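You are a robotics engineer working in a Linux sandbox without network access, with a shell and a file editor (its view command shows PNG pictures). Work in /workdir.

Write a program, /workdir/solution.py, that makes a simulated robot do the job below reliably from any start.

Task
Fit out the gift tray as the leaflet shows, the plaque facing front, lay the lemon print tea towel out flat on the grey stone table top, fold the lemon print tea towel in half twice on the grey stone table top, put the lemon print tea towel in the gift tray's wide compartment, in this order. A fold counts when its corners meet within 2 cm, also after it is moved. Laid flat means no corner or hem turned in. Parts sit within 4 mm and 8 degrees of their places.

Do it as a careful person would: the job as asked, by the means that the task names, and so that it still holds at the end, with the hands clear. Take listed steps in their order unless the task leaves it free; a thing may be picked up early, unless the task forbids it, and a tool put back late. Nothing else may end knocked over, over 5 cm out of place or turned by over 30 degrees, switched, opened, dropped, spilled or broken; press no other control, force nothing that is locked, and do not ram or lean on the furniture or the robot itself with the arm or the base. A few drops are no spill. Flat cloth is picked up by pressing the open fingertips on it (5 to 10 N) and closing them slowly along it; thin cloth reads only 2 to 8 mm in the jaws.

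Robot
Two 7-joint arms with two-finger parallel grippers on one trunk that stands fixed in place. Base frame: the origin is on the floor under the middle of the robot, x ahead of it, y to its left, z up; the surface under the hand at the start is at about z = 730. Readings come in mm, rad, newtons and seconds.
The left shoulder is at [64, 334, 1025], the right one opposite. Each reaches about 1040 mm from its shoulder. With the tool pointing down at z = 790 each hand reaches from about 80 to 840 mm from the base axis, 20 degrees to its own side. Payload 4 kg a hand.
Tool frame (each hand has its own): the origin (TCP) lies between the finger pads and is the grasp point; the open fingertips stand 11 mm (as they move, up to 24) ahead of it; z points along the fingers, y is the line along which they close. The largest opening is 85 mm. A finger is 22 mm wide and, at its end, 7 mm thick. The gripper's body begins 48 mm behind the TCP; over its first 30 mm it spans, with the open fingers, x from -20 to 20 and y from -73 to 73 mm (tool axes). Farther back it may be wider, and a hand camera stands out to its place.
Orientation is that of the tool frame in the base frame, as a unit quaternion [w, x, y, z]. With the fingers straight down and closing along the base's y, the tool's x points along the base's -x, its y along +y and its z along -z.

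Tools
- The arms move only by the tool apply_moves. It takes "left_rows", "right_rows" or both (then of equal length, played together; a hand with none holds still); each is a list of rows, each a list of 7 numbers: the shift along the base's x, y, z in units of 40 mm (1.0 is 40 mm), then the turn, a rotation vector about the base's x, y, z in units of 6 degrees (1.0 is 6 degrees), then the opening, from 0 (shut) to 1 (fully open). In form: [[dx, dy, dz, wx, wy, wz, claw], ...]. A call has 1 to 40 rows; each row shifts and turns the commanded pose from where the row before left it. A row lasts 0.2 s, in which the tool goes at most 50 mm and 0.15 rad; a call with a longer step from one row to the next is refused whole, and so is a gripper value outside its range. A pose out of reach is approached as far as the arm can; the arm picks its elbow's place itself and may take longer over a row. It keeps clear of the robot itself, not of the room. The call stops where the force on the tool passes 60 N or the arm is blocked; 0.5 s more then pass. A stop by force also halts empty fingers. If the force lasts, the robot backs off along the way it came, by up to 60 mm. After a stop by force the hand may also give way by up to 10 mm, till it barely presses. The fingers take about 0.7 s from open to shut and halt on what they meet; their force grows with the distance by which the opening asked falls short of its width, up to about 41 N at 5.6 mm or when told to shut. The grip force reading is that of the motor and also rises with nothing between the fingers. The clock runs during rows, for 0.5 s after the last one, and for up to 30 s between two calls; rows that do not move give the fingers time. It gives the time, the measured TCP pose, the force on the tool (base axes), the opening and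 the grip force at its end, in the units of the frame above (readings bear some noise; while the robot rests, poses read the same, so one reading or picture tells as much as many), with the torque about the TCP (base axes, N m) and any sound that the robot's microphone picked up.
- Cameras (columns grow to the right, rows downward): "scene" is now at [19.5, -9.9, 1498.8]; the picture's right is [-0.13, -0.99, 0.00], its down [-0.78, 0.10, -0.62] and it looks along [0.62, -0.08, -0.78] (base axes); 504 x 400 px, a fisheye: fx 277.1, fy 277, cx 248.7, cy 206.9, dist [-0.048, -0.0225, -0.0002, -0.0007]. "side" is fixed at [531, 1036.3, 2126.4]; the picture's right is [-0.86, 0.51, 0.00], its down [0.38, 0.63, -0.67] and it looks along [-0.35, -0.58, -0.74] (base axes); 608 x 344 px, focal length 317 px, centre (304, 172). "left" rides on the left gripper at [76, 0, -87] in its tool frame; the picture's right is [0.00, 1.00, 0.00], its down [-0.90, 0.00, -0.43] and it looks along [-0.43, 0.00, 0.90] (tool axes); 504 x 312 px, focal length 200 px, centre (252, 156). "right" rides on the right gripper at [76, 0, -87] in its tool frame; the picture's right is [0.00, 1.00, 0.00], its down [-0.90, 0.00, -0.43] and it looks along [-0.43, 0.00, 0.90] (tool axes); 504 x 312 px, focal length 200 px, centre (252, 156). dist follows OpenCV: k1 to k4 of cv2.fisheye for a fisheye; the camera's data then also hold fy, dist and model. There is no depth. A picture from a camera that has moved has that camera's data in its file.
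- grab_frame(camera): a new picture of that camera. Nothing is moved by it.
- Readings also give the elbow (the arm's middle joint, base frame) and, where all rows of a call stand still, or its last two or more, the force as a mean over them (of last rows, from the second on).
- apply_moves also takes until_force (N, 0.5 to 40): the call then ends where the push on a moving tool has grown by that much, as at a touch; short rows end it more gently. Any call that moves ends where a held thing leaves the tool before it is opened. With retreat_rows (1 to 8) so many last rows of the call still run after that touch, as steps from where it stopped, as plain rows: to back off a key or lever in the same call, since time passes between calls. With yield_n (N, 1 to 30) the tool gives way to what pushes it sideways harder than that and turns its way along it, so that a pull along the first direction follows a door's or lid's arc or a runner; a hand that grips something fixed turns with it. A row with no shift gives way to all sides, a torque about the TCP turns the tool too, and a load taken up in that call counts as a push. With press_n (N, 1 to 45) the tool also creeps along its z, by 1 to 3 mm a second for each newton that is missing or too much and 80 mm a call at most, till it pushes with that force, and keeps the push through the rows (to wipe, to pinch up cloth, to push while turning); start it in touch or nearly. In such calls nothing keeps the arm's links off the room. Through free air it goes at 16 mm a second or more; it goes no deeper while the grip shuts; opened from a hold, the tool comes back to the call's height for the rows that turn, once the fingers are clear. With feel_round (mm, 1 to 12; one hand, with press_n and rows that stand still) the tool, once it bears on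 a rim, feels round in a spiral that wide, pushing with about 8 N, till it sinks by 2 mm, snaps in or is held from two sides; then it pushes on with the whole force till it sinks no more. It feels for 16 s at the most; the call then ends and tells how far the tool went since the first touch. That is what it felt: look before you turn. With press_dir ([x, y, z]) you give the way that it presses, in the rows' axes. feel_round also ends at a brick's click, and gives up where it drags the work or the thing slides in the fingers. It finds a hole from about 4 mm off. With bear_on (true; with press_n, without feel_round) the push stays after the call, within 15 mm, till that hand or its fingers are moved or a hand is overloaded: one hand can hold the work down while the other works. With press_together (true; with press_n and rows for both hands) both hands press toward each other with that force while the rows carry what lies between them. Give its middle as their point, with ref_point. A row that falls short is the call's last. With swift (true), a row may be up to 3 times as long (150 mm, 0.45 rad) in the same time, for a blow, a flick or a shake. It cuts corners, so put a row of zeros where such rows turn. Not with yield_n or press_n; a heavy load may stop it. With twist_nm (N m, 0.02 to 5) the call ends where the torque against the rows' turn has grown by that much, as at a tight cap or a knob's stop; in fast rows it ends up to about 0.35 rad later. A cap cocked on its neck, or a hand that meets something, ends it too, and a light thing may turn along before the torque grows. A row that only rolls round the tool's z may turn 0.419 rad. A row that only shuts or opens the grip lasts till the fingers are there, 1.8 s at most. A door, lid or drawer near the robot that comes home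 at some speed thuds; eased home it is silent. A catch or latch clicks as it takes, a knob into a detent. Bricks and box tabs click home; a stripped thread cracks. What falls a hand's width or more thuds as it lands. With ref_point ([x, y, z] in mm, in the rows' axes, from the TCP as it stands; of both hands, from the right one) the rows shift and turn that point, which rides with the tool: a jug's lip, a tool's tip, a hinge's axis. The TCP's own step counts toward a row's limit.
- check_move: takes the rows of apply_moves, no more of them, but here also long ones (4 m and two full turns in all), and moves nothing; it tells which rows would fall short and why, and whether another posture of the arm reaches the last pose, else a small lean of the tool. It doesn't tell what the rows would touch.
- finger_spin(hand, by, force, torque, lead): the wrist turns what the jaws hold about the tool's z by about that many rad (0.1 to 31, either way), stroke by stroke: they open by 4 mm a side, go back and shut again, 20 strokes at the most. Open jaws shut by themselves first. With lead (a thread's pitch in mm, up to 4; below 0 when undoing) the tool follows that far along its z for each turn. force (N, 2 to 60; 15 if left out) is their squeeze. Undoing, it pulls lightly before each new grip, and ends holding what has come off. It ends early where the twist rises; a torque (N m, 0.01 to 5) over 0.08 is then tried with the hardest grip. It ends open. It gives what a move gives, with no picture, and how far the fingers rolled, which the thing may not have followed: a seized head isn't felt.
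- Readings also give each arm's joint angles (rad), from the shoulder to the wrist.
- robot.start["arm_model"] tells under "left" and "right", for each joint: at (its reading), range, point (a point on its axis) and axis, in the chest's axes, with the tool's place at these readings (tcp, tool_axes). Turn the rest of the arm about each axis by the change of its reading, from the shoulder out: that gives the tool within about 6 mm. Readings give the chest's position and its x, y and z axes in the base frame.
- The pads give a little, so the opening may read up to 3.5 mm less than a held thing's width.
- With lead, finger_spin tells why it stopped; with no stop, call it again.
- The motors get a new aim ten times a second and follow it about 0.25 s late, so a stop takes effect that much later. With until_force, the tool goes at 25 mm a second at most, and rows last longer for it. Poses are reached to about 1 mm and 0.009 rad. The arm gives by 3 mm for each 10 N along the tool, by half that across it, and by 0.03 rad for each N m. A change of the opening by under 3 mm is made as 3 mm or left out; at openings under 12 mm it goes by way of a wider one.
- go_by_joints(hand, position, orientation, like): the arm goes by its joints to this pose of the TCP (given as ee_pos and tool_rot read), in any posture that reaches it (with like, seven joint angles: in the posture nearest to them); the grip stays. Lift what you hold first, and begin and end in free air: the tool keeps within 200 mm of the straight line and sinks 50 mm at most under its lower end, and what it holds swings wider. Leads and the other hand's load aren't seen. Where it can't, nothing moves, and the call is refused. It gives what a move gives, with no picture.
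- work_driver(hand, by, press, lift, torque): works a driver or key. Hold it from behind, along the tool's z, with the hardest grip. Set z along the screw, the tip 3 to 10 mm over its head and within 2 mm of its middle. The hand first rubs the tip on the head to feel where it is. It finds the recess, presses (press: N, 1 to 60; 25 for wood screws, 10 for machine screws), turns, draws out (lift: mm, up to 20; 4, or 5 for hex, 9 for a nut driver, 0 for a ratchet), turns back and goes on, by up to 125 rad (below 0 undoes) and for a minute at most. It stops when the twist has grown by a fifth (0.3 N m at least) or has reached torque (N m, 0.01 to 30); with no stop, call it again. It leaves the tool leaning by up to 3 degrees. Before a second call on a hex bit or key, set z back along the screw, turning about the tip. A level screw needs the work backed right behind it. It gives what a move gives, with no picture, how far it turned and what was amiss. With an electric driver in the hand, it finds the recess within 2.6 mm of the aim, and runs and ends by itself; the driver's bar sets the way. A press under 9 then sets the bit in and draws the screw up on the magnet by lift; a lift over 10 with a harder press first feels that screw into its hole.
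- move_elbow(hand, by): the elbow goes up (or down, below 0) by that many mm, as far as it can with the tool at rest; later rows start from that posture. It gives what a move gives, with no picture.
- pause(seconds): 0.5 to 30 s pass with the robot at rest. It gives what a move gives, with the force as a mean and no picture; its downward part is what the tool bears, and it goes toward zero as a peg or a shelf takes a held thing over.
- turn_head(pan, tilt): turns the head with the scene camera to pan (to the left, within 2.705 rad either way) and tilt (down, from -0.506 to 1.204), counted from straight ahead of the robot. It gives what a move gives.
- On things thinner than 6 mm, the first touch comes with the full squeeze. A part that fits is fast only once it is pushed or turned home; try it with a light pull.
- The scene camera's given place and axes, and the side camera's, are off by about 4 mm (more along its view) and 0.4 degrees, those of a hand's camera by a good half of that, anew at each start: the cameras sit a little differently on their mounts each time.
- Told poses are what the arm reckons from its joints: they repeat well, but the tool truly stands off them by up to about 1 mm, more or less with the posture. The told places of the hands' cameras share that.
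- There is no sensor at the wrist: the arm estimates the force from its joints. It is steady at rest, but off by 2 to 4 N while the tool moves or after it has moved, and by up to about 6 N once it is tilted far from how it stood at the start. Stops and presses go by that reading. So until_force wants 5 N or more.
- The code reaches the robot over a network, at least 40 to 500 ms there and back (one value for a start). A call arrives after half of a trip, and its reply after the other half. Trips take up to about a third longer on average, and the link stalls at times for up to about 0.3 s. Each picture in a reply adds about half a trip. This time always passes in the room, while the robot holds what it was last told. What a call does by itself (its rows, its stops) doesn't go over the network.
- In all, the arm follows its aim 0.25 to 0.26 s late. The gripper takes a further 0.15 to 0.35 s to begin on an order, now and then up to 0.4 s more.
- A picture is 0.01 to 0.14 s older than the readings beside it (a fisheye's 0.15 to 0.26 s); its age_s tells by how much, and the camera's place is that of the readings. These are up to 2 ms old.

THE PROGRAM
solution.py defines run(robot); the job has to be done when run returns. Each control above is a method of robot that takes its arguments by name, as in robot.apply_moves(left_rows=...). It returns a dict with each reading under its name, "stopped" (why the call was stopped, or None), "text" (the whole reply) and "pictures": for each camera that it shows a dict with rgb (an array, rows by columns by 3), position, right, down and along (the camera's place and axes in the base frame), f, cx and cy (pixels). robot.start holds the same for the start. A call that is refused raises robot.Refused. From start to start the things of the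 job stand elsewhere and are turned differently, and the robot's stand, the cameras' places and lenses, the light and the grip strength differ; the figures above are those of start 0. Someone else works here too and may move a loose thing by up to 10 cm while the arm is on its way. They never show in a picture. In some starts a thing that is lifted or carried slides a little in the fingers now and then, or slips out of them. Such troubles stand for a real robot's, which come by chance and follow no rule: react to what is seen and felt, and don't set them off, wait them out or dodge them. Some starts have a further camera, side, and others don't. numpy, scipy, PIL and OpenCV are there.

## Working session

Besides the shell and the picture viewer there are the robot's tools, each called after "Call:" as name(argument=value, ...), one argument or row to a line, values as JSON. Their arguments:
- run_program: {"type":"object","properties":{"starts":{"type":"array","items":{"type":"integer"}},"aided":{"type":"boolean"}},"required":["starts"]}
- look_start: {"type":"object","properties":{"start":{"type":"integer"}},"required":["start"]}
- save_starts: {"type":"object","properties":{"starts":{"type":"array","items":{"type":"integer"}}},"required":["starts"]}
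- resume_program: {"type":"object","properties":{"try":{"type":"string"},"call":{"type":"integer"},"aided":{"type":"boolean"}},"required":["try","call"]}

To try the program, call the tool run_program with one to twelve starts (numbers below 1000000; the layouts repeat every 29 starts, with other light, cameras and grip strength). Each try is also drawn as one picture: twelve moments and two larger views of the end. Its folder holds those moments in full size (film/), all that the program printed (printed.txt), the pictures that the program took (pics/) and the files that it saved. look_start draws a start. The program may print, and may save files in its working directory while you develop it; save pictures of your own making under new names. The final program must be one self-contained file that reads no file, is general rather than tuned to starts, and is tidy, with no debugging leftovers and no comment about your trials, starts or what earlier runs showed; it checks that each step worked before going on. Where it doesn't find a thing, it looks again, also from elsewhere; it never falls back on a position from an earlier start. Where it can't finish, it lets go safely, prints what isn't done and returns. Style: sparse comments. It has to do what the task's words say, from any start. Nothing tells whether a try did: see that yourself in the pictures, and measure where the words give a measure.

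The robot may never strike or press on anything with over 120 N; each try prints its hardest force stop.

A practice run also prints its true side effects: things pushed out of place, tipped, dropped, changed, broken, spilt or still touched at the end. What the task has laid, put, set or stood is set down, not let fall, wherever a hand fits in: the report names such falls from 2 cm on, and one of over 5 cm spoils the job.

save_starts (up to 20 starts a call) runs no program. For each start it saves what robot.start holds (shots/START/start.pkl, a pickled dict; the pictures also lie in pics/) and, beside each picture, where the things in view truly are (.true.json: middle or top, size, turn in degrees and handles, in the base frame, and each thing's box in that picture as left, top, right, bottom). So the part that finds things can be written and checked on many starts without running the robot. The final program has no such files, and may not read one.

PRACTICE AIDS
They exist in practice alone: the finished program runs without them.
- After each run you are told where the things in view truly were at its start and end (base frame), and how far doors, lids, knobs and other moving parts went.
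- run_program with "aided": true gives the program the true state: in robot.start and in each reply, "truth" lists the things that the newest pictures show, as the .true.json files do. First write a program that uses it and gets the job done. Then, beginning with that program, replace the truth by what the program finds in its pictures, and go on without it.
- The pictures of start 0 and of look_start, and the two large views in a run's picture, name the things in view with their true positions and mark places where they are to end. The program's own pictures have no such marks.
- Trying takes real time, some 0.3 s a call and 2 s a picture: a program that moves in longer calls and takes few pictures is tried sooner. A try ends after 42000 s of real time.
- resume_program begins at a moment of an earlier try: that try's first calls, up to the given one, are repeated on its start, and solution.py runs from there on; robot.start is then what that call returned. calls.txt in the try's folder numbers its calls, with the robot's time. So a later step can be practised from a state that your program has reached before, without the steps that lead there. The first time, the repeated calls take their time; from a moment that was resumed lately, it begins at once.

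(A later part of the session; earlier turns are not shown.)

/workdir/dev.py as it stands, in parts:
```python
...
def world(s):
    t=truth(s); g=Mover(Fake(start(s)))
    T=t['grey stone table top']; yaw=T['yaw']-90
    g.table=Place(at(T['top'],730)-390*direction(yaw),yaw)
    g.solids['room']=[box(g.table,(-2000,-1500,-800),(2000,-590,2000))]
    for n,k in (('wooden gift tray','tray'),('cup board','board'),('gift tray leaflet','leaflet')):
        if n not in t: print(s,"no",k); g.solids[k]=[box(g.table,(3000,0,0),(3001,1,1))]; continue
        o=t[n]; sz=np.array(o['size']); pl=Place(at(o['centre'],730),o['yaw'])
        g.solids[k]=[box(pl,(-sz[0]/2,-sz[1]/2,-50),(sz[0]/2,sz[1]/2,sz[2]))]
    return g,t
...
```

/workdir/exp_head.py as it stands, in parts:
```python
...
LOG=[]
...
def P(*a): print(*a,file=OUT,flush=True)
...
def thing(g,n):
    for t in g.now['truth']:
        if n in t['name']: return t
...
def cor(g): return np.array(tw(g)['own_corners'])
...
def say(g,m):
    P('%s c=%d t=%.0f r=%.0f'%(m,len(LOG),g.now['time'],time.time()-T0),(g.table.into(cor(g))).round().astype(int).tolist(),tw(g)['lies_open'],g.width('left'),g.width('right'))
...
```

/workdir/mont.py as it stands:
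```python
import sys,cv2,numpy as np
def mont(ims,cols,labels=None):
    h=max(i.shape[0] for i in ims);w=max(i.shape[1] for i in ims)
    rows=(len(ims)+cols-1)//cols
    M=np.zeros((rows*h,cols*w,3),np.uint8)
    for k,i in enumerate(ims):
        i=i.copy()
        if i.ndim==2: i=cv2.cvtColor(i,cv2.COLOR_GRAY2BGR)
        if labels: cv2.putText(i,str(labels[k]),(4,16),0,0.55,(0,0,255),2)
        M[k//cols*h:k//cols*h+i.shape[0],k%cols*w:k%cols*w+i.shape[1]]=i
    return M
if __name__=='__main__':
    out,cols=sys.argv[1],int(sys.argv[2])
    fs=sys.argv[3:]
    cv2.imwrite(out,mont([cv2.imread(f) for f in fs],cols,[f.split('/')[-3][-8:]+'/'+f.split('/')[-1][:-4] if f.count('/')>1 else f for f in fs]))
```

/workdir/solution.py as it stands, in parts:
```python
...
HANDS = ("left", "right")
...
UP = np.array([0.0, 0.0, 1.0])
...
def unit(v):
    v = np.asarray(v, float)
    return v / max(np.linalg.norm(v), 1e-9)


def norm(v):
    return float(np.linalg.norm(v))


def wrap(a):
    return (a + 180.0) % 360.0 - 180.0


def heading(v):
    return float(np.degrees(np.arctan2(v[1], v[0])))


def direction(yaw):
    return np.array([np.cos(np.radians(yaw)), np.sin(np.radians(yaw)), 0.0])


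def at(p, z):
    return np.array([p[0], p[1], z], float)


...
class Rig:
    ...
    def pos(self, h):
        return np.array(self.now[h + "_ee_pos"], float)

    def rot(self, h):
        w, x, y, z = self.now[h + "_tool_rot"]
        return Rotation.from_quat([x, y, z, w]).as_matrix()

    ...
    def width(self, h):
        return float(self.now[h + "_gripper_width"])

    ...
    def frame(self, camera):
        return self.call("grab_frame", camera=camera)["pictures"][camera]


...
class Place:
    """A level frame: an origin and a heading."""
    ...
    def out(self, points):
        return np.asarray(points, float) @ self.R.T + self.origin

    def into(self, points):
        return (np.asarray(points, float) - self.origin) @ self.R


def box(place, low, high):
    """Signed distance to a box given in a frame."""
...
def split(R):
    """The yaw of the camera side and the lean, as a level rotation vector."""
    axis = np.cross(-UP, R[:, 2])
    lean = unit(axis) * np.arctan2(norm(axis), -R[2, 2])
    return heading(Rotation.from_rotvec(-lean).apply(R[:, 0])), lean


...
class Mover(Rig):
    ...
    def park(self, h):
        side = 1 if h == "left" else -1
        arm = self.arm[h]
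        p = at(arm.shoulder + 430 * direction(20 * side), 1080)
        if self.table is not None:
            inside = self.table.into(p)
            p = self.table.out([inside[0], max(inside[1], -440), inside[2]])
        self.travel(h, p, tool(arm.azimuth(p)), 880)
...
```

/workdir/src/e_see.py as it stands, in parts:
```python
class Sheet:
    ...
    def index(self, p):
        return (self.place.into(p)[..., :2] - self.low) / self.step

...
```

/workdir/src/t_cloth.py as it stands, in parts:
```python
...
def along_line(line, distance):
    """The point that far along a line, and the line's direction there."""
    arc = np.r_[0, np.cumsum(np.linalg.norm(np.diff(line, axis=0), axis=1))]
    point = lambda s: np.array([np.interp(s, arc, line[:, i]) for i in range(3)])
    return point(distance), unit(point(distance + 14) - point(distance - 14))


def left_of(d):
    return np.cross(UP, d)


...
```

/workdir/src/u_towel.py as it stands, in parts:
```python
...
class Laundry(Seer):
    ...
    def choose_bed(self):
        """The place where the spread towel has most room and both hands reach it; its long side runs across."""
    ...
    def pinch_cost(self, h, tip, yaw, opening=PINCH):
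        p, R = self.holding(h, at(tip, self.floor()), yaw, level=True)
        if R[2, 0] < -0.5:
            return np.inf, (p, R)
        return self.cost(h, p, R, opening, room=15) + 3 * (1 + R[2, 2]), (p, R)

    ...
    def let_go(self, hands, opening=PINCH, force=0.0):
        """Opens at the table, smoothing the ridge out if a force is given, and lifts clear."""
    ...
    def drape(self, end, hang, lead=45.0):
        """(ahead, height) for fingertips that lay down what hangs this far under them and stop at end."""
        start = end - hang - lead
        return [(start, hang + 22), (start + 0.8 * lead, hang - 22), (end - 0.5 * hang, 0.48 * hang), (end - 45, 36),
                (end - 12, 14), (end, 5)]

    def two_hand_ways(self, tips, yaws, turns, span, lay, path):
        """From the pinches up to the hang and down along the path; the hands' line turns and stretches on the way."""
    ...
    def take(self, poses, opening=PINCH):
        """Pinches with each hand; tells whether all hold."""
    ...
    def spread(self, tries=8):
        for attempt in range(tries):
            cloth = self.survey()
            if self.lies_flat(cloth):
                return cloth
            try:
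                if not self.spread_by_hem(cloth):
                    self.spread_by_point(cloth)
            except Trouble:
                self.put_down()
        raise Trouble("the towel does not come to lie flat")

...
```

```bash
cd /workdir; cat >> exp_head.py <<'E'
def show_cloth(c,extra=()):
    im=np.clip(c.colour*150,0,255).astype(np.uint8)[...,::-1].copy(); im[~c.seen]//=3
    ix=lambda p:np.round(c.sheet.index(p)[...,::-1]).astype(np.int32)
    for k,h in enumerate(c.hems):
        cv2.polylines(im,[ix(h.line)],False,[(0,0,255),(0,255,0),(255,255,0),(0,160,255),(255,255,255)][min(k,4)],1)
        p,d=along_line(h.line,h.length/2); cv2.line(im,tuple(map(int,ix(p))),tuple(map(int,ix(p+left_of(d)*min(h.side,1.5)*20))),(0,0,0),1)
    for v,d in c.corners: cv2.circle(im,tuple(map(int,ix(v))),6,(0,0,255),1)
    return im
def calls():
    return len(LOG)
class Dev(Laundry):
    n=0; im=None
    def save(s):
        cv2.imwrite('cloth_%02d.png'%s.n,s.im[::-1,::-1])
    def survey(s,*a,**k):
        c=super().survey(*a,**k); s.n+=1; s.last=c; s.im=show_cloth(c); s.save()
        say(s,'S%d area=%.2f hems=%s'%(s.n,c.area/LONG/SHORT,[(round(h.length),sum(map(bool,h.corner))) for h in c.hems[:4]]))
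        return c
    def pinch(s,h,pose,*a,**k):
        if s.im is not None:
            tip=pose[0]+TIP*pose[1][:,2]; ix=lambda p:tuple(int(v) for v in np.round(s.last.sheet.index(p)[::-1]))
            o=(a[0] if a else PINCH)/2+3
            for e in (o,-o): cv2.line(s.im,ix(tip+e*pose[1][:,1]-11*unit(at(pose[1][:,0],0))),ix(tip+e*pose[1][:,1]+11*unit(at(pose[1][:,0],0))),(255,0,255) if h=='left' else (0,0,0),3)
            s.save()
        w=super().pinch(h,pose,*a,**k); P('   pinch',h,w,'lean %.0f'%np.degrees(norm(split(pose[1])[1])),'z %.0f'%(s.pos(h)[2]+TIP*s.rot(h)[2,2]),'c=%d'%calls()); return w
    def carry(s,ways,*a,**k):
        try: super().carry(ways,*a,**k)
        except Trouble as e: P('   carry failed',e); raise
        finally: P('   carried',[s.width(h) for h in ways],'span %.0f'%norm(s.tip('left')-s.tip('right')) if len(ways)>1 else '')
    def put_down(s):
        import traceback; P('   put_down',traceback.format_exc().split('\n')[-2]); super().put_down()
def truth_solids(g):
    for n,k,top in (('wooden gift tray','tray',36),('cup board','board',55),('gift tray leaflet','leaflet',265)):
        o=thing(g,n)
        if k=='board' and o is None: continue
        if o is None: g.solids.setdefault(k,[box(g.table,(500,-590,0),(780,-60,265))]); continue
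        sz=np.array(o['size']); pl=Place(at(o['centre'],730),o['yaw'])
        g.solids[k]=[box(pl,(-sz[0]/2,-sz[1]/2,-50),(sz[0]/2,sz[1]/2,top))]
def setup(robot,cls=Dev):
    g=cls(robot); g.reply=robot.start
    T=thing(g,'table'); yaw=T['yaw']-90
    g.table=Place(at(T['top'],730)-390*direction(yaw),yaw)
    g.solids['room']=[box(g.table,(-2000,-1500,-800),(2000,-590,2000))]
    g.key=abs(int(T['top'][1])); truth_solids(g)
    return g
E
cat > x1.py <<'E'
def rect(pts,ref):
    pts=np.array(pts); c=at(pts.mean(0),730); u,s,vt=np.linalg.svd((pts-c)[:,:2]); y=heading(vt[1])
    return Place(c,y+180*(abs(wrap(y-ref))>90))
def fold1(g,cloth,sgn):
    fr=rect([v for v,_ in cloth.corners],g.bed.yaw); q=fr.into([v for v,_ in cloth.corners])
    poses={};yaws={};tips={}
    for h,side in zip(HANDS,(1,-1)):
        m=q[q[:,1]*side>0].mean(0); tips[h]=fr.out([m[0],m[1]-9*side,0])
        c,poses[h],yaws[h]=min(((*g.pinch_cost(h,tips[h],fr.yaw+f),fr.yaw+f) for f in (90,-90)),key=lambda o:o[0])
    if not g.take(poses): return False
    lay=Place(fr.origin,fr.yaw+90-90*sgn)
    path=g.drape(58,138)
    ways=g.two_hand_ways(tips,yaws,{h:0 for h in HANDS},norm(tips['left']-tips['right'])-2,lay,path)
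    for h in HANDS: ways[h]=[(tips[h]+145*UP,yaws[h])]+ways[h][4:]
    g.carry(ways,22); say(g,'fold1 held')
    g.let_go(HANDS,30); g.fr=fr
    return True
def run(robot):
    g=setup(robot)
    g.lay_turn=(90,0)[g.key%2]
    for h in HANDS: g.park(h)
    g.frame('scene'); truth_solids(g); g.choose_bed(); P('key',g.key,'bed',g.table.into(g.bed.origin).round(),g.bed.yaw-g.table.yaw)
    cloth=g.spread(6)
    P('FLAT')
    for k in range(2):
        if fold1(g,cloth,(1,-1)[g.key//2%2]): break
        cloth=g.survey()
    cloth=g.survey()
    pts=cloth.sheet.points[cloth.mask]; fr=rect(pts,g.bed.yaw); c=cor(g); fr.origin=fr.origin+fr.into(c.mean(0))[1]*fr.R[:,1]
    op=(50,65,80)[g.key%3]
    cost,pose,yaw=min(((*g.pinch_cost('right',fr.origin,fr.yaw+f),fr.yaw+f) for f in (0,180)),key=lambda o:o[0])
    g.pinch('right',pose,op,8)
    hang=225-op/2
    way=[(fr.origin+(hang+15)*UP,yaw)]+[(fr.out([0,-a,z]),yaw) for a,z in g.drape(112-op/2,hang)]
    g.carry({'right':way[:1]},22); g.frame('scene'); g.carry({'right':way[1:]},22); say(g,'fold2 held op=%d'%op)
    g.let_go(['right'],30)
    cloth=g.survey(distance=300)
E
cat src/[a-y]_*.py exp_head.py x1.py > solution.py; python3 -c "import solution"
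```

```text
(no output)
```

Call:
run_program(
  starts=[0,3,4,6,7,8,11,13,14,18,20,27],
  aided=true,
)

```text
start 0: the program crashed; ended at 215 s after 69 calls; force stops 0; side effects: none; picture: runs/009_start0/film.png
truly, at the start (base frame, mm): wooden gift tray middle [465.0, -780.0, 748.0], turned 173.0 degrees; tray divider middle [443.0, -98.0, 761.0], turned -68.0 degrees; blue gift cup middle [286.0, -14.0, 764.0], turned 73.0 degrees; yellow gift cup middle [380.0, 7.0, 764.0], turned 30.0 degrees; green gift cup middle [416.0, 103.0, 749.0], turned -119.0 degrees; citrus candle middle [472.0, 3.0, 764.0], turned 39.0 degrees; gift plaque middle [522.0, 30.0, 768.0], turned -68.0 degrees; lemon print tea towel middle [443.0, -405.0, 748.0], its own corners [[508.0, -369.0, 731.0], [385.0, -299.0, 731.0], [418.0, -551.0, 731.0], [574.0, -447.0, 731.0]], 32% lying open; grey stone table top top [635.0, -362.0, 730.0], turned 91.0 degrees; gift tray's wide compartment top [511.0, -786.0, 736.0], turned 173.0 degrees; cup board middle [420.0, -42.0, 740.0], turned -68.0 degrees
truly, at the end (base frame, mm): wooden gift tray middle [465.0, -780.0, 748.0], turned 173.0 degrees; tray divider middle [443.0, -98.0, 761.0], turned -68.0 degrees; blue gift cup middle [286.0, -14.0, 764.0], turned 73.0 degrees; yellow gift cup middle [380.0, 7.0, 764.0], turned 30.0 degrees; green gift cup middle [416.0, 103.0, 749.0], turned -119.0 degrees; citrus candle middle [472.0, 3.0, 764.0], turned 39.0 degrees; gift plaque middle [522.0, 30.0, 768.0], turned -68.0 degrees; lemon print tea towel middle [538.0, -362.0, 743.0], its own corners [[646.0, -284.0, 773.0], [432.0, -577.0, 755.0], [578.0, -392.0, 732.0], [603.0, -187.0, 731.0]], 39%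 lying open; grey stone table top top [635.0, -362.0, 730.0], turned 91.0 degrees; gift tray's wide compartment top [511.0, -786.0, 736.0], turned 173.0 degrees; folded blue t-shirt middle [608.0, 462.0, 781.0], turned -89.0 degrees; folded blue t-shirt middle [609.0, 457.0, 761.0], turned -88.0 degrees; terracotta tile middle [414.0, 469.0, 734.0], turned -89.0 degrees; folded blue t-shirt middle [607.0, 463.0, 740.0], turned -90.0 degrees; gift tray leaflet middle [859.0, -662.0, 863.0], turned -69.0 degrees
Traceback (most recent call last):
  File "solution.py", line 1110, in run
    cloth=g.spread(6)
  File "solution.py", line 974, in spread
    raise Trouble("the towel does not come to lie flat")
<run_path>.Trouble: the towel does not come to lie flat

start 3: the program crashed; ended at 235 s after 81 calls; force stops 0; side effects: none; picture: runs/009_start3/film.png
truly, at the start (base frame, mm): wooden gift tray middle [456.0, -607.0, 748.0], turned -91.0 degrees; tray divider middle [401.0, 90.0, 761.0], turned -85.0 degrees; blue gift cup middle [314.0, 125.0, 764.0], turned 125.0 degrees; yellow gift cup middle [397.0, 170.0, 764.0], turned 170.0 degrees; green gift cup middle [316.0, 201.0, 764.0], turned 10.0 degrees; citrus candle middle [467.0, 200.0, 764.0], turned -147.0 degrees; gift plaque middle [514.0, 189.0, 768.0], turned -85.0 degrees; lemon print tea towel middle [406.0, -251.0, 749.0], its own corners [[484.0, -201.0, 731.0], [350.0, -149.0, 731.0], [387.0, -391.0, 731.0], [544.0, -302.0, 731.0]], 30% lying open; grey stone table top top [636.0, -174.0, 730.0], turned 95.0 degrees; gift tray's wide compartment top [457.0, -561.0, 736.0], turned -91.0 degrees; cup board middle [395.0, 150.0, 740.0], turned -85.0 degrees; gift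 tray leaflet middle [851.0, -500.0, 863.0], turned -74.0 degrees
truly, at the end (base frame, mm): wooden gift tray middle [456.0, -607.0, 748.0], turned -91.0 degrees; tray divider middle [401.0, 90.0, 761.0], turned -85.0 degrees; blue gift cup middle [314.0, 125.0, 764.0], turned 125.0 degrees; yellow gift cup middle [397.0, 170.0, 764.0], turned 170.0 degrees; green gift cup middle [316.0, 201.0, 764.0], turned 10.0 degrees; citrus candle middle [467.0, 200.0, 764.0], turned -147.0 degrees; gift plaque middle [514.0, 189.0, 768.0], turned -85.0 degrees; lemon print tea towel middle [368.0, -241.0, 743.0], its own corners [[410.0, -279.0, 743.0], [516.0, -162.0, 735.0], [278.0, -50.0, 744.0], [399.0, -315.0, 734.0]], 33% lying open; grey stone table top top [636.0, -174.0, 730.0], turned 95.0 degrees; gift tray's wide compartment top [457.0, -561.0, 736.0], turned -91.0 degrees; cup board middle [395.0, 150.0, 740.0], turned -85.0 degrees
Traceback (most recent call last):
  File "solution.py", line 1110, in run
    cloth=g.spread(6)
  File "solution.py", line 974, in spread
    raise Trouble("the towel does not come to lie flat")
<run_path>.Trouble: the towel does not come to lie flat

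start 4: the program crashed; ended at 209 s after 64 calls; force stops 0; side effects: none; picture: runs/009_start4/film.png
truly, at the start (base frame, mm): wooden gift tray middle [434.0, -818.0, 748.0], turned -79.0 degrees; tray divider middle [381.0, -124.0, 761.0], turned -86.0 degrees; blue gift cup middle [287.0, -85.0, 764.0], turned 152.0 degrees; yellow gift cup middle [375.0, -9.0, 764.0], turned -86.0 degrees; green gift cup middle [359.0, -83.0, 764.0], turned -13.0 degrees; citrus candle middle [440.0, -36.0, 764.0], turned 73.0 degrees; gift plaque middle [496.0, -27.0, 768.0], turned -86.0 degrees; lemon print tea towel middle [402.0, -366.0, 748.0], its own corners [[497.0, -335.0, 731.0], [353.0, -253.0, 731.0], [379.0, -492.0, 731.0], [528.0, -391.0, 737.0]], 33% lying open; grey stone table top top [620.0, -394.0, 730.0], turned 94.0 degrees; gift tray's wide compartment top [425.0, -773.0, 736.0], turned -79.0 degrees; cup board middle [377.0, -64.0, 740.0], turned -86.0 degrees; gift tray leaflet middle [805.0, -650.0, 863.0], turned -71.0 degrees
truly, at the end (base frame, mm): wooden gift tray middle [434.0, -818.0, 748.0], turned -79.0 degrees; tray divider middle [381.0, -124.0, 761.0], turned -86.0 degrees; blue gift cup middle [287.0, -85.0, 764.0], turned 152.0 degrees; yellow gift cup middle [375.0, -9.0, 764.0], turned -86.0 degrees; green gift cup middle [359.0, -83.0, 764.0], turned -13.0 degrees; citrus candle middle [440.0, -36.0, 764.0], turned 73.0 degrees; gift plaque middle [496.0, -27.0, 768.0], turned -86.0 degrees; lemon print tea towel middle [443.0, -424.0, 743.0], its own corners [[407.0, -238.0, 731.0], [375.0, -541.0, 734.0], [427.0, -378.0, 752.0], [519.0, -319.0, 731.0]], 40% lying open; grey stone table top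 top [620.0, -394.0, 730.0], turned 94.0 degrees; gift tray's wide compartment top [425.0, -773.0, 736.0], turned -79.0 degrees; folded blue t-shirt middle [553.0, 428.0, 781.0], turned -86.0 degrees; folded blue t-shirt middle [554.0, 423.0, 761.0], turned -85.0 degrees; folded blue t-shirt middle [552.0, 429.0, 740.0], turned -88.0 degrees; terracotta tile middle [359.0, 425.0, 734.0], turned -86.0 degrees
Traceback (most recent call last):
  File "solution.py", line 1110, in run
    cloth=g.spread(6)
  File "solution.py", line 974, in spread
    raise Trouble("the towel does not come to lie flat")
<run_path>.Trouble: the towel does not come to lie flat

start 6: the program crashed; ended at 246 s after 85 calls; force stops 0; side effects: none; picture: runs/009_start6/film.png
truly, at the start (base frame, mm): wooden gift tray middle [484.0, -496.0, 748.0], turned -77.0 degrees; tray divider middle [415.0, 179.0, 761.0], turned -91.0 degrees; blue gift cup middle [308.0, 246.0, 764.0], turned -123.0 degrees; yellow gift cup middle [436.0, 292.0, 764.0], turned -12.0 degrees; green gift cup middle [348.0, 322.0, 764.0], turned 38.0 degrees; citrus candle middle [486.0, 221.0, 764.0], turned 81.0 degrees; gift plaque middle [539.0, 264.0, 768.0], turned -91.0 degrees; lemon print tea towel middle [403.0, -143.0, 747.0], its own corners [[495.0, -118.0, 731.0], [357.0, -33.0, 731.0], [356.0, -269.0, 731.0], [539.0, -195.0, 731.0]], 30% lying open; grey stone table top top [631.0, -101.0, 730.0], turned 91.0 degrees; gift tray's wide compartment top [474.0, -451.0, 736.0], turned -77.0 degrees; cup board middle [417.0, 239.0, 740.0], turned -91.0 degrees
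truly, at the end (base frame, mm): wooden gift tray middle [484.0, -496.0, 748.0], turned -77.0 degrees; tray divider middle [415.0, 179.0, 761.0], turned -91.0 degrees; blue gift cup middle [308.0, 246.0, 764.0], turned -123.0 degrees; yellow gift cup middle [436.0, 292.0, 764.0], turned -12.0 degrees; green gift cup middle [348.0, 322.0, 764.0], turned 38.0 degrees; citrus candle middle [486.0, 221.0, 764.0], turned 81.0 degrees; gift plaque middle [539.0, 264.0, 768.0], turned -91.0 degrees; lemon print tea towel middle [576.0, -253.0, 748.0], its own corners [[622.0, -341.0, 731.0], [470.0, -325.0, 742.0], [670.0, -321.0, 731.0], [578.0, -234.0, 733.0]], 19% lying open; grey stone table top top [631.0, -101.0, 730.0], turned 91.0 degrees; gift tray's wide compartment top [474.0, -451.0, 736.0], turned -77.0 degrees; gift tray leaflet middle [839.0, -359.0, 863.0], turned -85.0 degrees; folded blue t-shirt middle [605.0, 723.0, 781.0], turned -89.0 degrees; folded blue t-shirt middle [605.0, 718.0, 761.0], turned -88.0 degrees; cup board middle [417.0, 239.0, 740.0], turned -91.0 degrees; terracotta tile middle [410.0, 730.0, 734.0], turned -89.0 degrees; folded blue t-shirt middle [603.0, 725.0, 740.0], turned -90.0 degrees
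Traceback (most recent call last):
  File "solution.py", line 1110, in run
    cloth=g.spread(6)
  File "solution.py", line 974, in spread
    raise Trouble("the towel does not come to lie flat")
<run_path>.Trouble: the towel does not come to lie flat

start 7: the program crashed; ended at 224 s after 85 calls; force stops 0; side effects: none; picture: runs/009_start7/film.png
truly, at the start (base frame, mm): wooden gift tray middle [403.0, -730.0, 748.0], turned -7.0 degrees; tray divider middle [412.0, -18.0, 761.0], turned -85.0 degrees; blue gift cup middle [358.0, 23.0, 764.0], turned 141.0 degrees; yellow gift cup middle [416.0, 167.0, 749.0], turned -135.0 degrees; green gift cup middle [287.0, 165.0, 749.0], turned -33.0 degrees; citrus candle middle [484.0, 26.0, 764.0], turned -4.0 degrees; gift plaque middle [526.0, 79.0, 768.0], turned -85.0 degrees; lemon print tea towel middle [341.0, -320.0, 751.0], its own corners [[431.0, -318.0, 731.0], [328.0, -194.0, 731.0], [274.0, -433.0, 731.0], [440.0, -325.0, 749.0]], 28% lying open; grey stone table top top [597.0, -311.0, 730.0], turned 85.0 degrees; cup board middle [407.0, 41.0, 740.0], turned -85.0 degrees; gift tray leaflet middle [801.0, -682.0, 863.0], turned -107.0 degrees
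truly, at the end (base frame, mm): wooden gift tray middle [403.0, -730.0, 748.0], turned -7.0 degrees; tray divider middle [412.0, -18.0, 761.0], turned -85.0 degrees; blue gift cup middle [358.0, 23.0, 764.0], turned 141.0 degrees; yellow gift cup middle [416.0, 167.0, 749.0], turned -135.0 degrees; green gift cup middle [287.0, 165.0, 749.0], turned -33.0 degrees; citrus candle middle [484.0, 26.0, 764.0], turned -4.0 degrees; gift plaque middle [526.0, 79.0, 768.0], turned -85.0 degrees; lemon print tea towel middle [503.0, -489.0, 748.0], its own corners [[489.0, -396.0, 744.0], [502.0, -432.0, 731.0], [567.0, -497.0, 760.0], [488.0, -439.0, 762.0]], 20% lying open; grey stone table top top [597.0, -311.0, 730.0], turned 85.0 degrees; gift tray's wide compartment top [357.0, -724.0, 736.0], turned -7.0 degrees; gift tray leaflet middle [801.0, -682.0, 863.0], turned -107.0 degrees; folded blue t-shirt middle [649.0, 512.0, 781.0], turned -94.0 degrees; terracotta tile middle [456.0, 537.0, 734.0], turned -95.0 degrees; folded blue t-shirt middle [649.0, 507.0, 761.0], turned -93.0 degrees; folded blue t-shirt middle [648.0, 513.0, 740.0], turned -96.0 degrees
Traceback (most recent call last):
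  File "solution.py", line 1110, in run
    cloth=g.spread(6)
  File "solution.py", line 974, in spread
    raise Trouble("the towel does not come to lie flat")
<run_path>.Trouble: the towel does not come to lie flat

start 8: the program crashed; ended at 348 s after 100 calls; force stops 0; side effects: none; picture: runs/009_start8/film.png
truly, at the start (base frame, mm): wooden gift tray middle [508.0, -489.0, 748.0], turned -85.0 degrees; tray divider middle [437.0, 225.0, 761.0], turned -87.0 degrees; blue gift cup middle [381.0, 287.0, 764.0], turned -87.0 degrees; yellow gift cup middle [433.0, 340.0, 764.0], turned -87.0 degrees; green gift cup middle [362.0, 355.0, 764.0], turned -169.0 degrees; citrus candle middle [491.0, 320.0, 764.0], turned -92.0 degrees; gift plaque middle [554.0, 319.0, 768.0], turned -87.0 degrees; lemon print tea towel middle [445.0, -79.0, 749.0], its own corners [[531.0, -48.0, 731.0], [384.0, 27.0, 731.0], [411.0, -221.0, 731.0], [568.0, -87.0, 736.0]], 30% lying open; grey stone table top top [663.0, -63.0, 730.0], turned 92.0 degrees; gift tray's wide compartment top [504.0, -444.0, 736.0], turned -85.0 degrees; cup board middle [433.0, 285.0, 740.0], turned -87.0 degrees
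truly, at the end (base frame, mm): wooden gift tray middle [508.0, -489.0, 748.0], turned -85.0 degrees; tray divider middle [437.0, 225.0, 761.0], turned -87.0 degrees; blue gift cup middle [381.0, 287.0, 764.0], turned -87.0 degrees; yellow gift cup middle [433.0, 340.0, 764.0], turned -87.0 degrees; green gift cup middle [362.0, 355.0, 764.0], turned -169.0 degrees; citrus candle middle [491.0, 320.0, 764.0], turned -92.0 degrees; gift plaque middle [554.0, 319.0, 768.0], turned -87.0 degrees; lemon print tea towel middle [585.0, -55.0, 740.0], its own corners [[465.0, 38.0, 731.0], [478.0, -163.0, 734.0], [741.0, -212.0, 731.0], [610.0, 14.0, 731.0]], 51% lying open; grey stone table top top [663.0, -63.0, 730.0], turned 92.0 degrees; gift tray's wide compartment top [504.0, -444.0, 736.0], turned -85.0 degrees; gift tray leaflet middle [896.0, -367.0, 863.0], turned -78.0 degrees; cup board middle [433.0, 285.0, 740.0], turned -87.0 degrees
Traceback (most recent call last):
  File "solution.py", line 1110, in run
    cloth=g.spread(6)
  File "solution.py", line 974, in spread
    raise Trouble("the towel does not come to lie flat")
<run_path>.Trouble: the towel does not come to lie flat

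start 11: the program crashed; ended at 242 s after 86 calls; force stops 0; side effects: none; picture: runs/009_start11/film.png
truly, at the start (base frame, mm): wooden gift tray middle [388.0, -876.0, 748.0], turned -94.0 degrees; tray divider middle [441.0, -171.0, 761.0], turned -84.0 degrees; blue gift cup middle [416.0, -123.0, 764.0], turned 23.0 degrees; yellow gift cup middle [263.0, -44.0, 756.0], turned -165.0 degrees; green gift cup middle [367.0, -42.0, 764.0], turned -115.0 degrees; citrus candle middle [306.0, -117.0, 764.0], turned 162.0 degrees; gift plaque middle [554.0, -71.0, 768.0], turned -84.0 degrees; lemon print tea towel middle [332.0, -526.0, 748.0], its own corners [[411.0, -506.0, 731.0], [301.0, -406.0, 731.0], [295.0, -654.0, 731.0], [440.0, -551.0, 731.0]], 28% lying open; grey stone table top top [582.0, -498.0, 730.0], turned 85.0 degrees; gift tray's wide compartment top [391.0, -830.0, 736.0], turned -94.0 degrees; cup board middle [435.0, -111.0, 740.0], turned -84.0 degrees
truly, at the end (base frame, mm): wooden gift tray middle [388.0, -876.0, 748.0], turned -94.0 degrees; tray divider middle [441.0, -171.0, 761.0], turned -84.0 degrees; blue gift cup middle [416.0, -123.0, 764.0], turned 23.0 degrees; yellow gift cup middle [263.0, -44.0, 756.0], turned -165.0 degrees; green gift cup middle [367.0, -42.0, 764.0], turned -115.0 degrees; citrus candle middle [306.0, -117.0, 764.0], turned 162.0 degrees; gift plaque middle [554.0, -71.0, 768.0], turned -84.0 degrees; lemon print tea towel middle [417.0, -453.0, 738.0], its own corners [[335.0, -607.0, 731.0], [339.0, -335.0, 731.0], [557.0, -331.0, 735.0], [520.0, -505.0, 731.0]], 62% lying open; grey stone table top top [582.0, -498.0, 730.0], turned 85.0 degrees; gift tray's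 wide compartment top [391.0, -830.0, 736.0], turned -94.0 degrees; cup board middle [435.0, -111.0, 740.0], turned -84.0 degrees
Traceback (most recent call last):
  File "solution.py", line 1110, in run
    cloth=g.spread(6)
  File "solution.py", line 974, in spread
    raise Trouble("the towel does not come to lie flat")
<run_path>.Trouble: the towel does not come to lie flat

start 13: the program crashed; ended at 252 s after 81 calls; force stops 0; side effects: none; picture: runs/009_start13/film.png
truly, at the start (base frame, mm): wooden gift tray middle [502.0, -428.0, 748.0], turned -92.0 degrees; tray divider middle [396.0, 250.0, 761.0], turned -75.0 degrees; blue gift cup middle [295.0, 284.0, 764.0], turned 10.0 degrees; yellow gift cup middle [371.0, 389.0, 764.0], turned -102.0 degrees; green gift cup middle [296.0, 357.0, 764.0], turned -63.0 degrees; citrus candle middle [424.0, 314.0, 764.0], turned -107.0 degrees; gift plaque middle [491.0, 367.0, 768.0], turned -75.0 degrees; lemon print tea towel middle [461.0, -44.0, 749.0], its own corners [[548.0, -1.0, 731.0], [401.0, 64.0, 731.0], [432.0, -179.0, 731.0], [614.0, -73.0, 731.0]], 32% lying open; grey stone table top top [632.0, -22.0, 730.0], turned 95.0 degrees; gift tray's wide compartment top [504.0, -382.0, 736.0], turned -92.0 degrees; cup board middle [380.0, 308.0, 740.0], turned -75.0 degrees; gift tray leaflet middle [890.0, -357.0, 863.0], turned -90.0 degrees
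truly, at the end (base frame, mm): wooden gift tray middle [502.0, -428.0, 748.0], turned -92.0 degrees; tray divider middle [396.0, 250.0, 761.0], turned -75.0 degrees; blue gift cup middle [295.0, 284.0, 764.0], turned 10.0 degrees; yellow gift cup middle [371.0, 389.0, 764.0], turned -102.0 degrees; green gift cup middle [296.0, 357.0, 764.0], turned -63.0 degrees; citrus candle middle [424.0, 314.0, 764.0], turned -107.0 degrees; gift plaque middle [491.0, 367.0, 768.0], turned -75.0 degrees; lemon print tea towel middle [607.0, -26.0, 739.0], its own corners [[425.0, -81.0, 743.0], [489.0, 138.0, 731.0], [657.0, 111.0, 733.0], [569.0, -90.0, 743.0]], 48% lying open; grey stone table top top [632.0, -22.0, 730.0], turned 95.0 degrees; gift tray's wide compartment top [504.0, -382.0, 736.0], turned -92.0 degrees; gift tray leaflet middle [890.0, -357.0, 863.0], turned -90.0 degrees; cup board middle [380.0, 308.0, 740.0], turned -75.0 degrees
Traceback (most recent call last):
  File "solution.py", line 1110, in run
    cloth=g.spread(6)
  File "solution.py", line 974, in spread
    raise Trouble("the towel does not come to lie flat")
<run_path>.Trouble: the towel does not come to lie flat

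start 14: the program crashed; ended at 220 s after 78 calls; force stops 0; side effects: none; picture: runs/009_start14/film.png
truly, at the start (base frame, mm): wooden gift tray middle [392.0, -631.0, 748.0], turned -84.0 degrees; tray divider middle [407.0, 76.0, 761.0], turned -90.0 degrees; blue gift cup middle [317.0, 131.0, 764.0], turned 87.0 degrees; yellow gift cup middle [409.0, 191.0, 764.0], turned -90.0 degrees; green gift cup middle [321.0, 202.0, 764.0], turned -133.0 degrees; citrus candle middle [491.0, 168.0, 764.0], turned -178.0 degrees; gift plaque middle [528.0, 164.0, 768.0], turned -90.0 degrees; lemon print tea towel middle [369.0, -204.0, 746.0], its own corners [[459.0, -195.0, 731.0], [339.0, -86.0, 731.0], [324.0, -335.0, 731.0], [481.0, -212.0, 741.0]], 30% lying open; grey stone table top top [603.0, -227.0, 730.0], turned 90.0 degrees; gift tray's wide compartment top [387.0, -585.0, 736.0], turned -84.0 degrees; cup board middle [406.0, 136.0, 740.0], turned -90.0 degrees; gift tray leaflet middle [832.0, -499.0, 863.0], turned -82.0 degrees
truly, at the end (base frame, mm): wooden gift tray middle [392.0, -631.0, 748.0], turned -84.0 degrees; tray divider middle [407.0, 76.0, 761.0], turned -90.0 degrees; blue gift cup middle [317.0, 131.0, 764.0], turned 87.0 degrees; yellow gift cup middle [409.0, 191.0, 764.0], turned -90.0 degrees; green gift cup middle [321.0, 202.0, 764.0], turned -133.0 degrees; citrus candle middle [491.0, 168.0, 764.0], turned -178.0 degrees; gift plaque middle [528.0, 164.0, 768.0], turned -90.0 degrees; lemon print tea towel middle [452.0, -186.0, 741.0], its own corners [[349.0, 4.0, 731.0], [459.0, -214.0, 732.0], [527.0, -423.0, 731.0], [365.0, -130.0, 731.0]], 40% lying open; grey stone table top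 top [603.0, -227.0, 730.0], turned 90.0 degrees; gift tray's wide compartment top [387.0, -585.0, 736.0], turned -84.0 degrees; gift tray leaflet middle [832.0, -499.0, 863.0], turned -82.0 degrees; folded blue t-shirt middle [593.0, 597.0, 781.0], turned -90.0 degrees; folded blue t-shirt middle [594.0, 592.0, 761.0], turned -89.0 degrees; terracotta tile middle [399.0, 608.0, 734.0], turned -90.0 degrees; folded blue t-shirt middle [592.0, 599.0, 740.0], turned -92.0 degrees
Traceback (most recent call last):
  File "solution.py", line 1110, in run
    cloth=g.spread(6)
  File "solution.py", line 974, in spread
    raise Trouble("the towel does not come to lie flat")
<run_path>.Trouble: the towel does not come to lie flat

start 18: the program crashed; ended at 224 s after 77 calls; force stops 0; side effects: none; picture: runs/009_start18/film.png
truly, at the start (base frame, mm): wooden gift tray middle [535.0, -527.0, 748.0], turned -82.0 degrees; tray divider middle [396.0, 158.0, 761.0], turned -86.0 degrees; blue gift cup middle [256.0, 333.0, 749.0], turned 1.0 degrees; yellow gift cup middle [417.0, 300.0, 764.0], turned -97.0 degrees; green gift cup middle [444.0, 220.0, 764.0], turned 2.0 degrees; citrus candle middle [503.0, 349.0, 749.0], turned -158.0 degrees; gift plaque middle [512.0, 254.0, 768.0], turned -86.0 degrees; lemon print tea towel middle [386.0, -83.0, 747.0], its own corners [[467.0, -66.0, 731.0], [354.0, 28.0, 731.0], [348.0, -219.0, 731.0], [483.0, -92.0, 734.0]], 30% lying open; grey stone table top top [624.0, -113.0, 730.0], turned 94.0 degrees; gift tray's wide compartment top [529.0, -481.0, 736.0], turned -82.0 degrees; cup board middle [392.0, 218.0, 740.0], turned -86.0 degrees; gift tray leaflet middle [832.0, -382.0, 863.0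], turned -95.0 degrees
truly, at the end (base frame, mm): wooden gift tray middle [535.0, -527.0, 748.0], turned -82.0 degrees; tray divider middle [396.0, 158.0, 761.0], turned -86.0 degrees; blue gift cup middle [256.0, 333.0, 749.0], turned 1.0 degrees; yellow gift cup middle [417.0, 300.0, 764.0], turned -97.0 degrees; green gift cup middle [444.0, 220.0, 764.0], turned 2.0 degrees; citrus candle middle [503.0, 349.0, 749.0], turned -158.0 degrees; gift plaque middle [512.0, 254.0, 768.0], turned -86.0 degrees; lemon print tea towel middle [464.0, -137.0, 746.0], its own corners [[503.0, -251.0, 731.0], [373.0, 86.0, 738.0], [468.0, -73.0, 734.0], [517.0, -271.0, 740.0]], 38% lying open; grey stone table top top [624.0, -113.0, 730.0], turned 94.0 degrees; gift tray's wide compartment top [529.0, -481.0, 736.0], turned -82.0 degrees; gift tray leaflet middle [832.0, -382.0, 863.0], turned -95.0 degrees; folded blue t-shirt middle [557.0, 709.0, 781.0], turned -86.0 degrees; folded blue t-shirt middle [558.0, 704.0, 761.0], turned -85.0 degrees; folded blue t-shirt middle [556.0, 710.0, 740.0], turned -88.0 degrees; terracotta tile middle [362.0, 706.0, 734.0], turned -86.0 degrees; cup board middle [392.0, 218.0, 740.0], turned -86.0 degrees
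Traceback (most recent call last):
  File "solution.py", line 1110, in run
    cloth=g.spread(6)
  File "solution.py", line 974, in spread
    raise Trouble("the towel does not come to lie flat")
<run_path>.Trouble: the towel does not come to lie flat

start 20: the program crashed; ended at 168 s after 61 calls; force stops 0; side effects: none; picture: runs/009_start20/film.png
truly, at the start (base frame, mm): wooden gift tray middle [378.0, -712.0, 748.0], turned -88.0 degrees; tray divider middle [456.0, -32.0, 761.0], turned -74.0 degrees; blue gift cup middle [388.0, 15.0, 764.0], turned -74.0 degrees; yellow gift cup middle [383.0, 84.0, 764.0], turned 66.0 degrees; green gift cup middle [317.0, -9.0, 764.0], turned 95.0 degrees; citrus candle middle [499.0, 118.0, 764.0], turned -174.0 degrees; gift plaque middle [548.0, 87.0, 768.0], turned -74.0 degrees; lemon print tea towel middle [346.0, -298.0, 746.0], its own corners [[427.0, -288.0, 731.0], [316.0, -179.0, 731.0], [286.0, -429.0, 731.0], [464.0, -319.0, 735.0]], 32% lying open; grey stone table top top [597.0, -312.0, 730.0], turned 88.0 degrees; gift tray's wide compartment top [376.0, -666.0, 736.0], turned -88.0 degrees; cup board middle [439.0, 25.0, 740.0], turned -74.0 degrees
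truly, at the end (base frame, mm): wooden gift tray middle [378.0, -712.0, 748.0], turned -88.0 degrees; tray divider middle [456.0, -32.0, 761.0], turned -74.0 degrees; blue gift cup middle [388.0, 15.0, 764.0], turned -74.0 degrees; yellow gift cup middle [383.0, 84.0, 764.0], turned 66.0 degrees; green gift cup middle [317.0, -9.0, 764.0], turned 95.0 degrees; citrus candle middle [499.0, 118.0, 764.0], turned -174.0 degrees; gift plaque middle [548.0, 87.0, 768.0], turned -74.0 degrees; lemon print tea towel middle [474.0, -224.0, 746.0], its own corners [[462.0, -304.0, 731.0], [562.0, -165.0, 732.0], [491.0, -232.0, 731.0], [472.0, -423.0, 731.0]], 28% lying open; grey stone table top top [597.0, -312.0, 730.0], turned 88.0 degrees; gift tray's wide compartment top [376.0, -666.0, 736.0], turned -88.0 degrees; cup board middle [439.0, 25.0, 740.0], turned -74.0 degrees; folded blue t-shirt middle [608.0, 512.0, 781.0], turned -92.0 degrees; folded blue t-shirt middle [609.0, 507.0, 761.0], turned -91.0 degrees; terracotta tile middle [414.0, 528.0, 734.0], turned -92.0 degrees; folded blue t-shirt middle [607.0, 513.0, 740.0], turned -93.0 degrees
Traceback (most recent call last):
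  File "solution.py", line 1110, in run
    cloth=g.spread(6)
  File "solution.py", line 974, in spread
    raise Trouble("the towel does not come to lie flat")
<run_path>.Trouble: the towel does not come to lie flat

start 27: the program crashed; ended at 90 s after 32 calls; force stops 0; side effects: gt towel on the floor; picture: runs/009_start27/film.png
truly, at the start (base frame, mm): wooden gift tray middle [490.0, -525.0, 748.0], turned -90.0 degrees; tray divider middle [404.0, 177.0, 761.0], turned -94.0 degrees; blue gift cup middle [345.0, 239.0, 764.0], turned -166.0 degrees; yellow gift cup middle [385.0, 365.0, 749.0], turned -2.0 degrees; green gift cup middle [273.0, 248.0, 764.0], turned 43.0 degrees; citrus candle middle [476.0, 237.0, 764.0], turned 23.0 degrees; gift plaque middle [532.0, 255.0, 768.0], turned -94.0 degrees; lemon print tea towel middle [437.0, -141.0, 748.0], its own corners [[517.0, -115.0, 731.0], [392.0, -20.0, 731.0], [409.0, -274.0, 731.0], [544.0, -132.0, 742.0]], 30% lying open; grey stone table top top [630.0, -94.0, 730.0], turned 92.0 degrees; gift tray's wide compartment top [490.0, -479.0, 736.0], turned -90.0 degrees; cup board middle [408.0, 236.0, 740.0], turned -94.0 degrees; gift tray leaflet middle [868.0, -356.0, 863.0], turned -101.0 degrees
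truly, at the end (base frame, mm): wooden gift tray middle [490.0, -525.0, 748.0], turned -90.0 degrees; tray divider middle [404.0, 177.0, 761.0], turned -94.0 degrees; blue gift cup middle [345.0, 239.0, 764.0], turned -166.0 degrees; yellow gift cup middle [385.0, 365.0, 749.0], turned -2.0 degrees; green gift cup middle [273.0, 248.0, 764.0], turned 43.0 degrees; citrus candle middle [476.0, 237.0, 764.0], turned 23.0 degrees; gift plaque middle [532.0, 255.0, 768.0], turned -94.0 degrees; lemon print tea towel middle [246.0, -120.0, 32.0], its own corners [[186.0, -238.0, 1.0], [213.0, 37.0, 47.0], [267.0, -193.0, 1.0], [212.0, -259.0, 8.0]], 22% lying open; grey stone table top top [630.0, -94.0, 730.0], turned 92.0 degrees; gift tray's wide compartment top [490.0, -479.0, 736.0], turned -90.0 degrees; cup board middle [408.0, 236.0, 740.0], turned -94.0 degrees; folded blue t-shirt middle [588.0, 729.0, 781.0], turned -88.0 degrees; folded blue t-shirt middle [589.0, 724.0, 761.0], turned -87.0 degrees; terracotta tile middle [394.0, 732.0, 734.0], turned -88.0 degrees; folded blue t-shirt middle [587.0, 730.0, 740.0], turned -89.0 degrees
Traceback (most recent call last):
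  File "solution.py", line 1110, in run
    cloth=g.spread(6)
  File "solution.py", line 966, in spread
    cloth = self.survey()
  File "solution.py", line 1058, in survey
    c=super().survey(*a,**k); s.n+=1; s.last=c; s.im=show_cloth(c); s.save()
  File "solution.py", line 768, in survey
    raise Trouble("the towel is not found")
<run_path>.Trouble: the towel is not found
```

```bash
cd /workdir; cat > lg.py <<'E'
import sys,glob,re
for d in sorted(glob.glob('runs/'+sys.argv[1]+'*'),key=lambda d:int(d.split('start')[1])):
    if len(sys.argv)>2 and d.split('start')[1] not in sys.argv[2:]: continue
    t=open(d+'/out.txt').read()
    t=re.sub(r' t=\d+ r=\d+ \[\[.*?\]\] ([\d.]+) \S+ \S+',r' open=\1',t)
    t=re.sub(r'\n   ',' | ',t).replace('pinch ','').replace('right','R').replace('left','L').replace('lean 0 ','').replace(', ',',')
    t=re.sub(r' z 73[012] c=\d+| c=\d+(?= \|)','',t)
    print('==',d[5:]); print(t[:2500])
E
python3 lg.py 009 0 3 6 8 11 27
cat > cm.py <<'E'
import sys,glob,cv2,numpy as np
from mont import mont
run,scale,cols=sys.argv[1],float(sys.argv[2]),int(sys.argv[3]); ims=[];lab=[]
for s in sys.argv[4:]:
    s,_,sel=s.partition(':')
    fs=sorted(glob.glob(f'runs/{run}_start{s}/cloth_*.png'))
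    if sel: fs=[f for f in fs if int(f[-6:-4]) in eval('['+sel+']')]
    for k in range(len(fs) if sel else -(-len(fs)//cols)*cols):
        im=cv2.imread(fs[k])[40:,90:-90] if k<len(fs) else np.zeros((400,407,3),np.uint8)
        ims.append(cv2.resize(im,None,fx=scale,fy=scale,interpolation=cv2.INTER_AREA)); lab.append(f'{s}/{fs[k][-6:-4]}' if k<len(fs) else '')
cv2.imwrite('v/b.png',mont(ims,cols,lab))
E
python3 cm.py 009 0.65 6 0 3 6 8 11
```

```text
== 009_start0
key 362 bed [320. -30.   0.] -5.0
S1 area=0.32 hems=[(201,0),(57,0),(36,1)] c=9 open=0.32 | R 2.8 z 734 | L 4.0 lean 40 z 740 | carried [3.2,2.8] span 84
S2 area=0.41 hems=[(180,0),(93,1),(90,1),(33,0)] c=25 open=0.39 | R 0.0 z 744 c=28
S3 area=0.41 hems=[(180,0),(99,1),(84,1),(33,0)] c=33 open=0.39 | R 0.0 z 733 c=36
S4 area=0.41 hems=[(180,0),(96,1),(87,1),(36,0)] c=43 open=0.39 | R 1.6 z 733 | carried [1.6] 
S5 area=0.31 hems=[(93,0),(30,0),(24,0)] c=52 open=0.31 | R 4.4 z 734 | carried [2.4] 
S6 area=0.41 hems=[(297,1),(72,1),(66,0),(63,0)] c=62 open=0.4 | R 2.0 z 734 | carried [2.0] 

== 009_start3
key 174 bed [230.   0.   0.] 0.0
S1 area=0.30 hems=[(228,1),(42,1),(36,0),(21,0)] c=8 open=0.3 | R 6.8 z 735 | carried [6.1] 
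S2 area=0.29 hems=[(264,1),(114,1),(102,1),(75,1)] c=18 open=0.29 | R 6.1 z 734 | carried [3.2] 
S3 area=0.46 hems=[(312,0),(234,1),(108,2),(54,1)] c=29 open=0.47 | R 4.0 z 733 | L 0.0 z 734 c=36
S4 area=0.45 hems=[(312,0),(228,0),(90,1),(57,0)] c=41 open=0.47 | R 3.2 | L 1.1 z 734 c=49
S5 area=0.46 hems=[(306,0),(225,0),(96,1),(75,0)] c=54 open=0.47 | R 3.6 z 733 | L 1.1 z 735 c=62
S6 area=0.46 hems=[(306,1),(228,0),(93,1),(75,1)] c=69 open=0.47 | R 4.4 z 734 | L 3.6 z 735 | carried [2.5,4.4] span 213

== 009_start6
key 101 bed [230.  15.   0.] 0.0
S1 area=0.30 hems=[(225,0),(36,0),(33,0),(30,0)] c=8 open=0.3 | R 4.7 z 736 | carried [4.4] 
S2 area=0.31 hems=[(189,1),(129,1),(63,0),(39,0)] c=18 open=0.29 | R 8.3 z 737 | L 0.0 z 734 c=26
S3 area=0.31 hems=[(171,1),(144,1),(81,0),(63,0)] c=31 open=0.3 | R 8.1 z 739 | L 4.7 z 735 | carried [4.4,3.9] span 73
S4 area=0.28 hems=[(120,0),(87,0),(51,0),(42,1)] c=48 open=0.3 | R 0.0 z 733 c=52
S5 area=0.32 hems=[(231,1),(81,0),(57,1),(57,0)] c=61 open=0.33 | R 8.1 z 736 | L 1.3 z 733 c=69
  ! 70 ['stopped in row 19 (L hand): the held thing L the tool; the commanded pose is now the measured one'] | carry failed the towel slips out of the fingers | carried [0.0,6.8] span 161 | put_down <run_path>.Slipped: the towel slips out of the fingers
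S6 area=0.17 hems=[(33,0),(27,0),(18,0),(18,0)] c=78 open=0.16 | R 12.5 z 740 | carried [8.1] 

== 009_start8
key 63 bed [230. -10.   0.] 0.0
S1 area=0.30 hems=[(222,0),(33,0),(30,0),(30,0)] c=6 open=0.3 | R 2.6 z 734 | L 14.7 z 734 | carried [3.5,2.6] span 100
S2 area=0.40 hems=[(210,0),(141,1),(81,1),(45,1)] c=23 open=0.41 | R 4.8 z 734 | L 5.1 z 734 | carried [4.5,2.6] span 86
S3 area=0.44 hems=[(258,0),(63,0),(54,1),(39,0)] c=39 open=0.44 | R 2.9 z 733 | L 3.2 z 733 | carried [2.9,2.6] span 136
S4 area=0.49 hems=[(243,0),(123,0),(72,1),(30,0)] c=56 open=0.49 | R 4.8 z 734 | L 6.4 z 735 | carried [3.5,2.6] span 119
S5 area=0.50 hems=[(276,0),(123,0)] c=72 open=0.49 | R 3.2 z 734 | L 0.0 z 733 c=80
S6 area=0.50 hems=[(255,0),(171,0)] c=87 open=0.5 | R 6.4 z 734 | L 2.9 z 734 | carried [2.6,2.6] span 136

== 009_start11
key 498 bed [230.  30.   0.] 10.0
S1 area=0.28 hems=[(147,0),(57,0),(48,0),(21,0)] c=9 open=0.28 | R 2.7 z 734 | carried [2.7] 
S2 area=0.29 hems=[(183,0),(153,0),(132,1),(117,1)] c=19 open=0.29 | R 2.7 z 735 | carried [2.7] 
S3 area=0.29 hems=[(165,1),(108,0),(102,0),(99,1)] c=28 open=0.27 | R 6.7 z 733 | L 2.3 lean 14 z 737 | carried [2.3,2.3] span 99
S4 area=0.32 hems=[(120,0),(87,0),(81,0),(54,0)] c=47 open=0.32 | R 6.1 z 735 | carried [2.3] 
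S5 area=0.44 hems=[(339,0),(81,0),(69,0),(54,0)] c=59 open=0.44 | R 2.1 z 733 | L 2.7 lean 16 z 735 | carried [2.3,2.1] span 216
S6 area=0.62 hems=[(243,0),(108,0),(99,0),(39,0)] c=77 open=0.6 | R 6.1 z 733 | L 0.0 lean 16 z 735 c=84

== 009_start27
key 94 bed [230. -20.   0.] 0.0
S1 area=0.32 hems=[(84,0),(51,1),(48,0),(27,0)] c=6 open=0.3 | R 11.6 z 736 | carried [3.6] 
S2 area=0.11 hems=[(84,0)] c=18 open=0.14 | R 0.0
```

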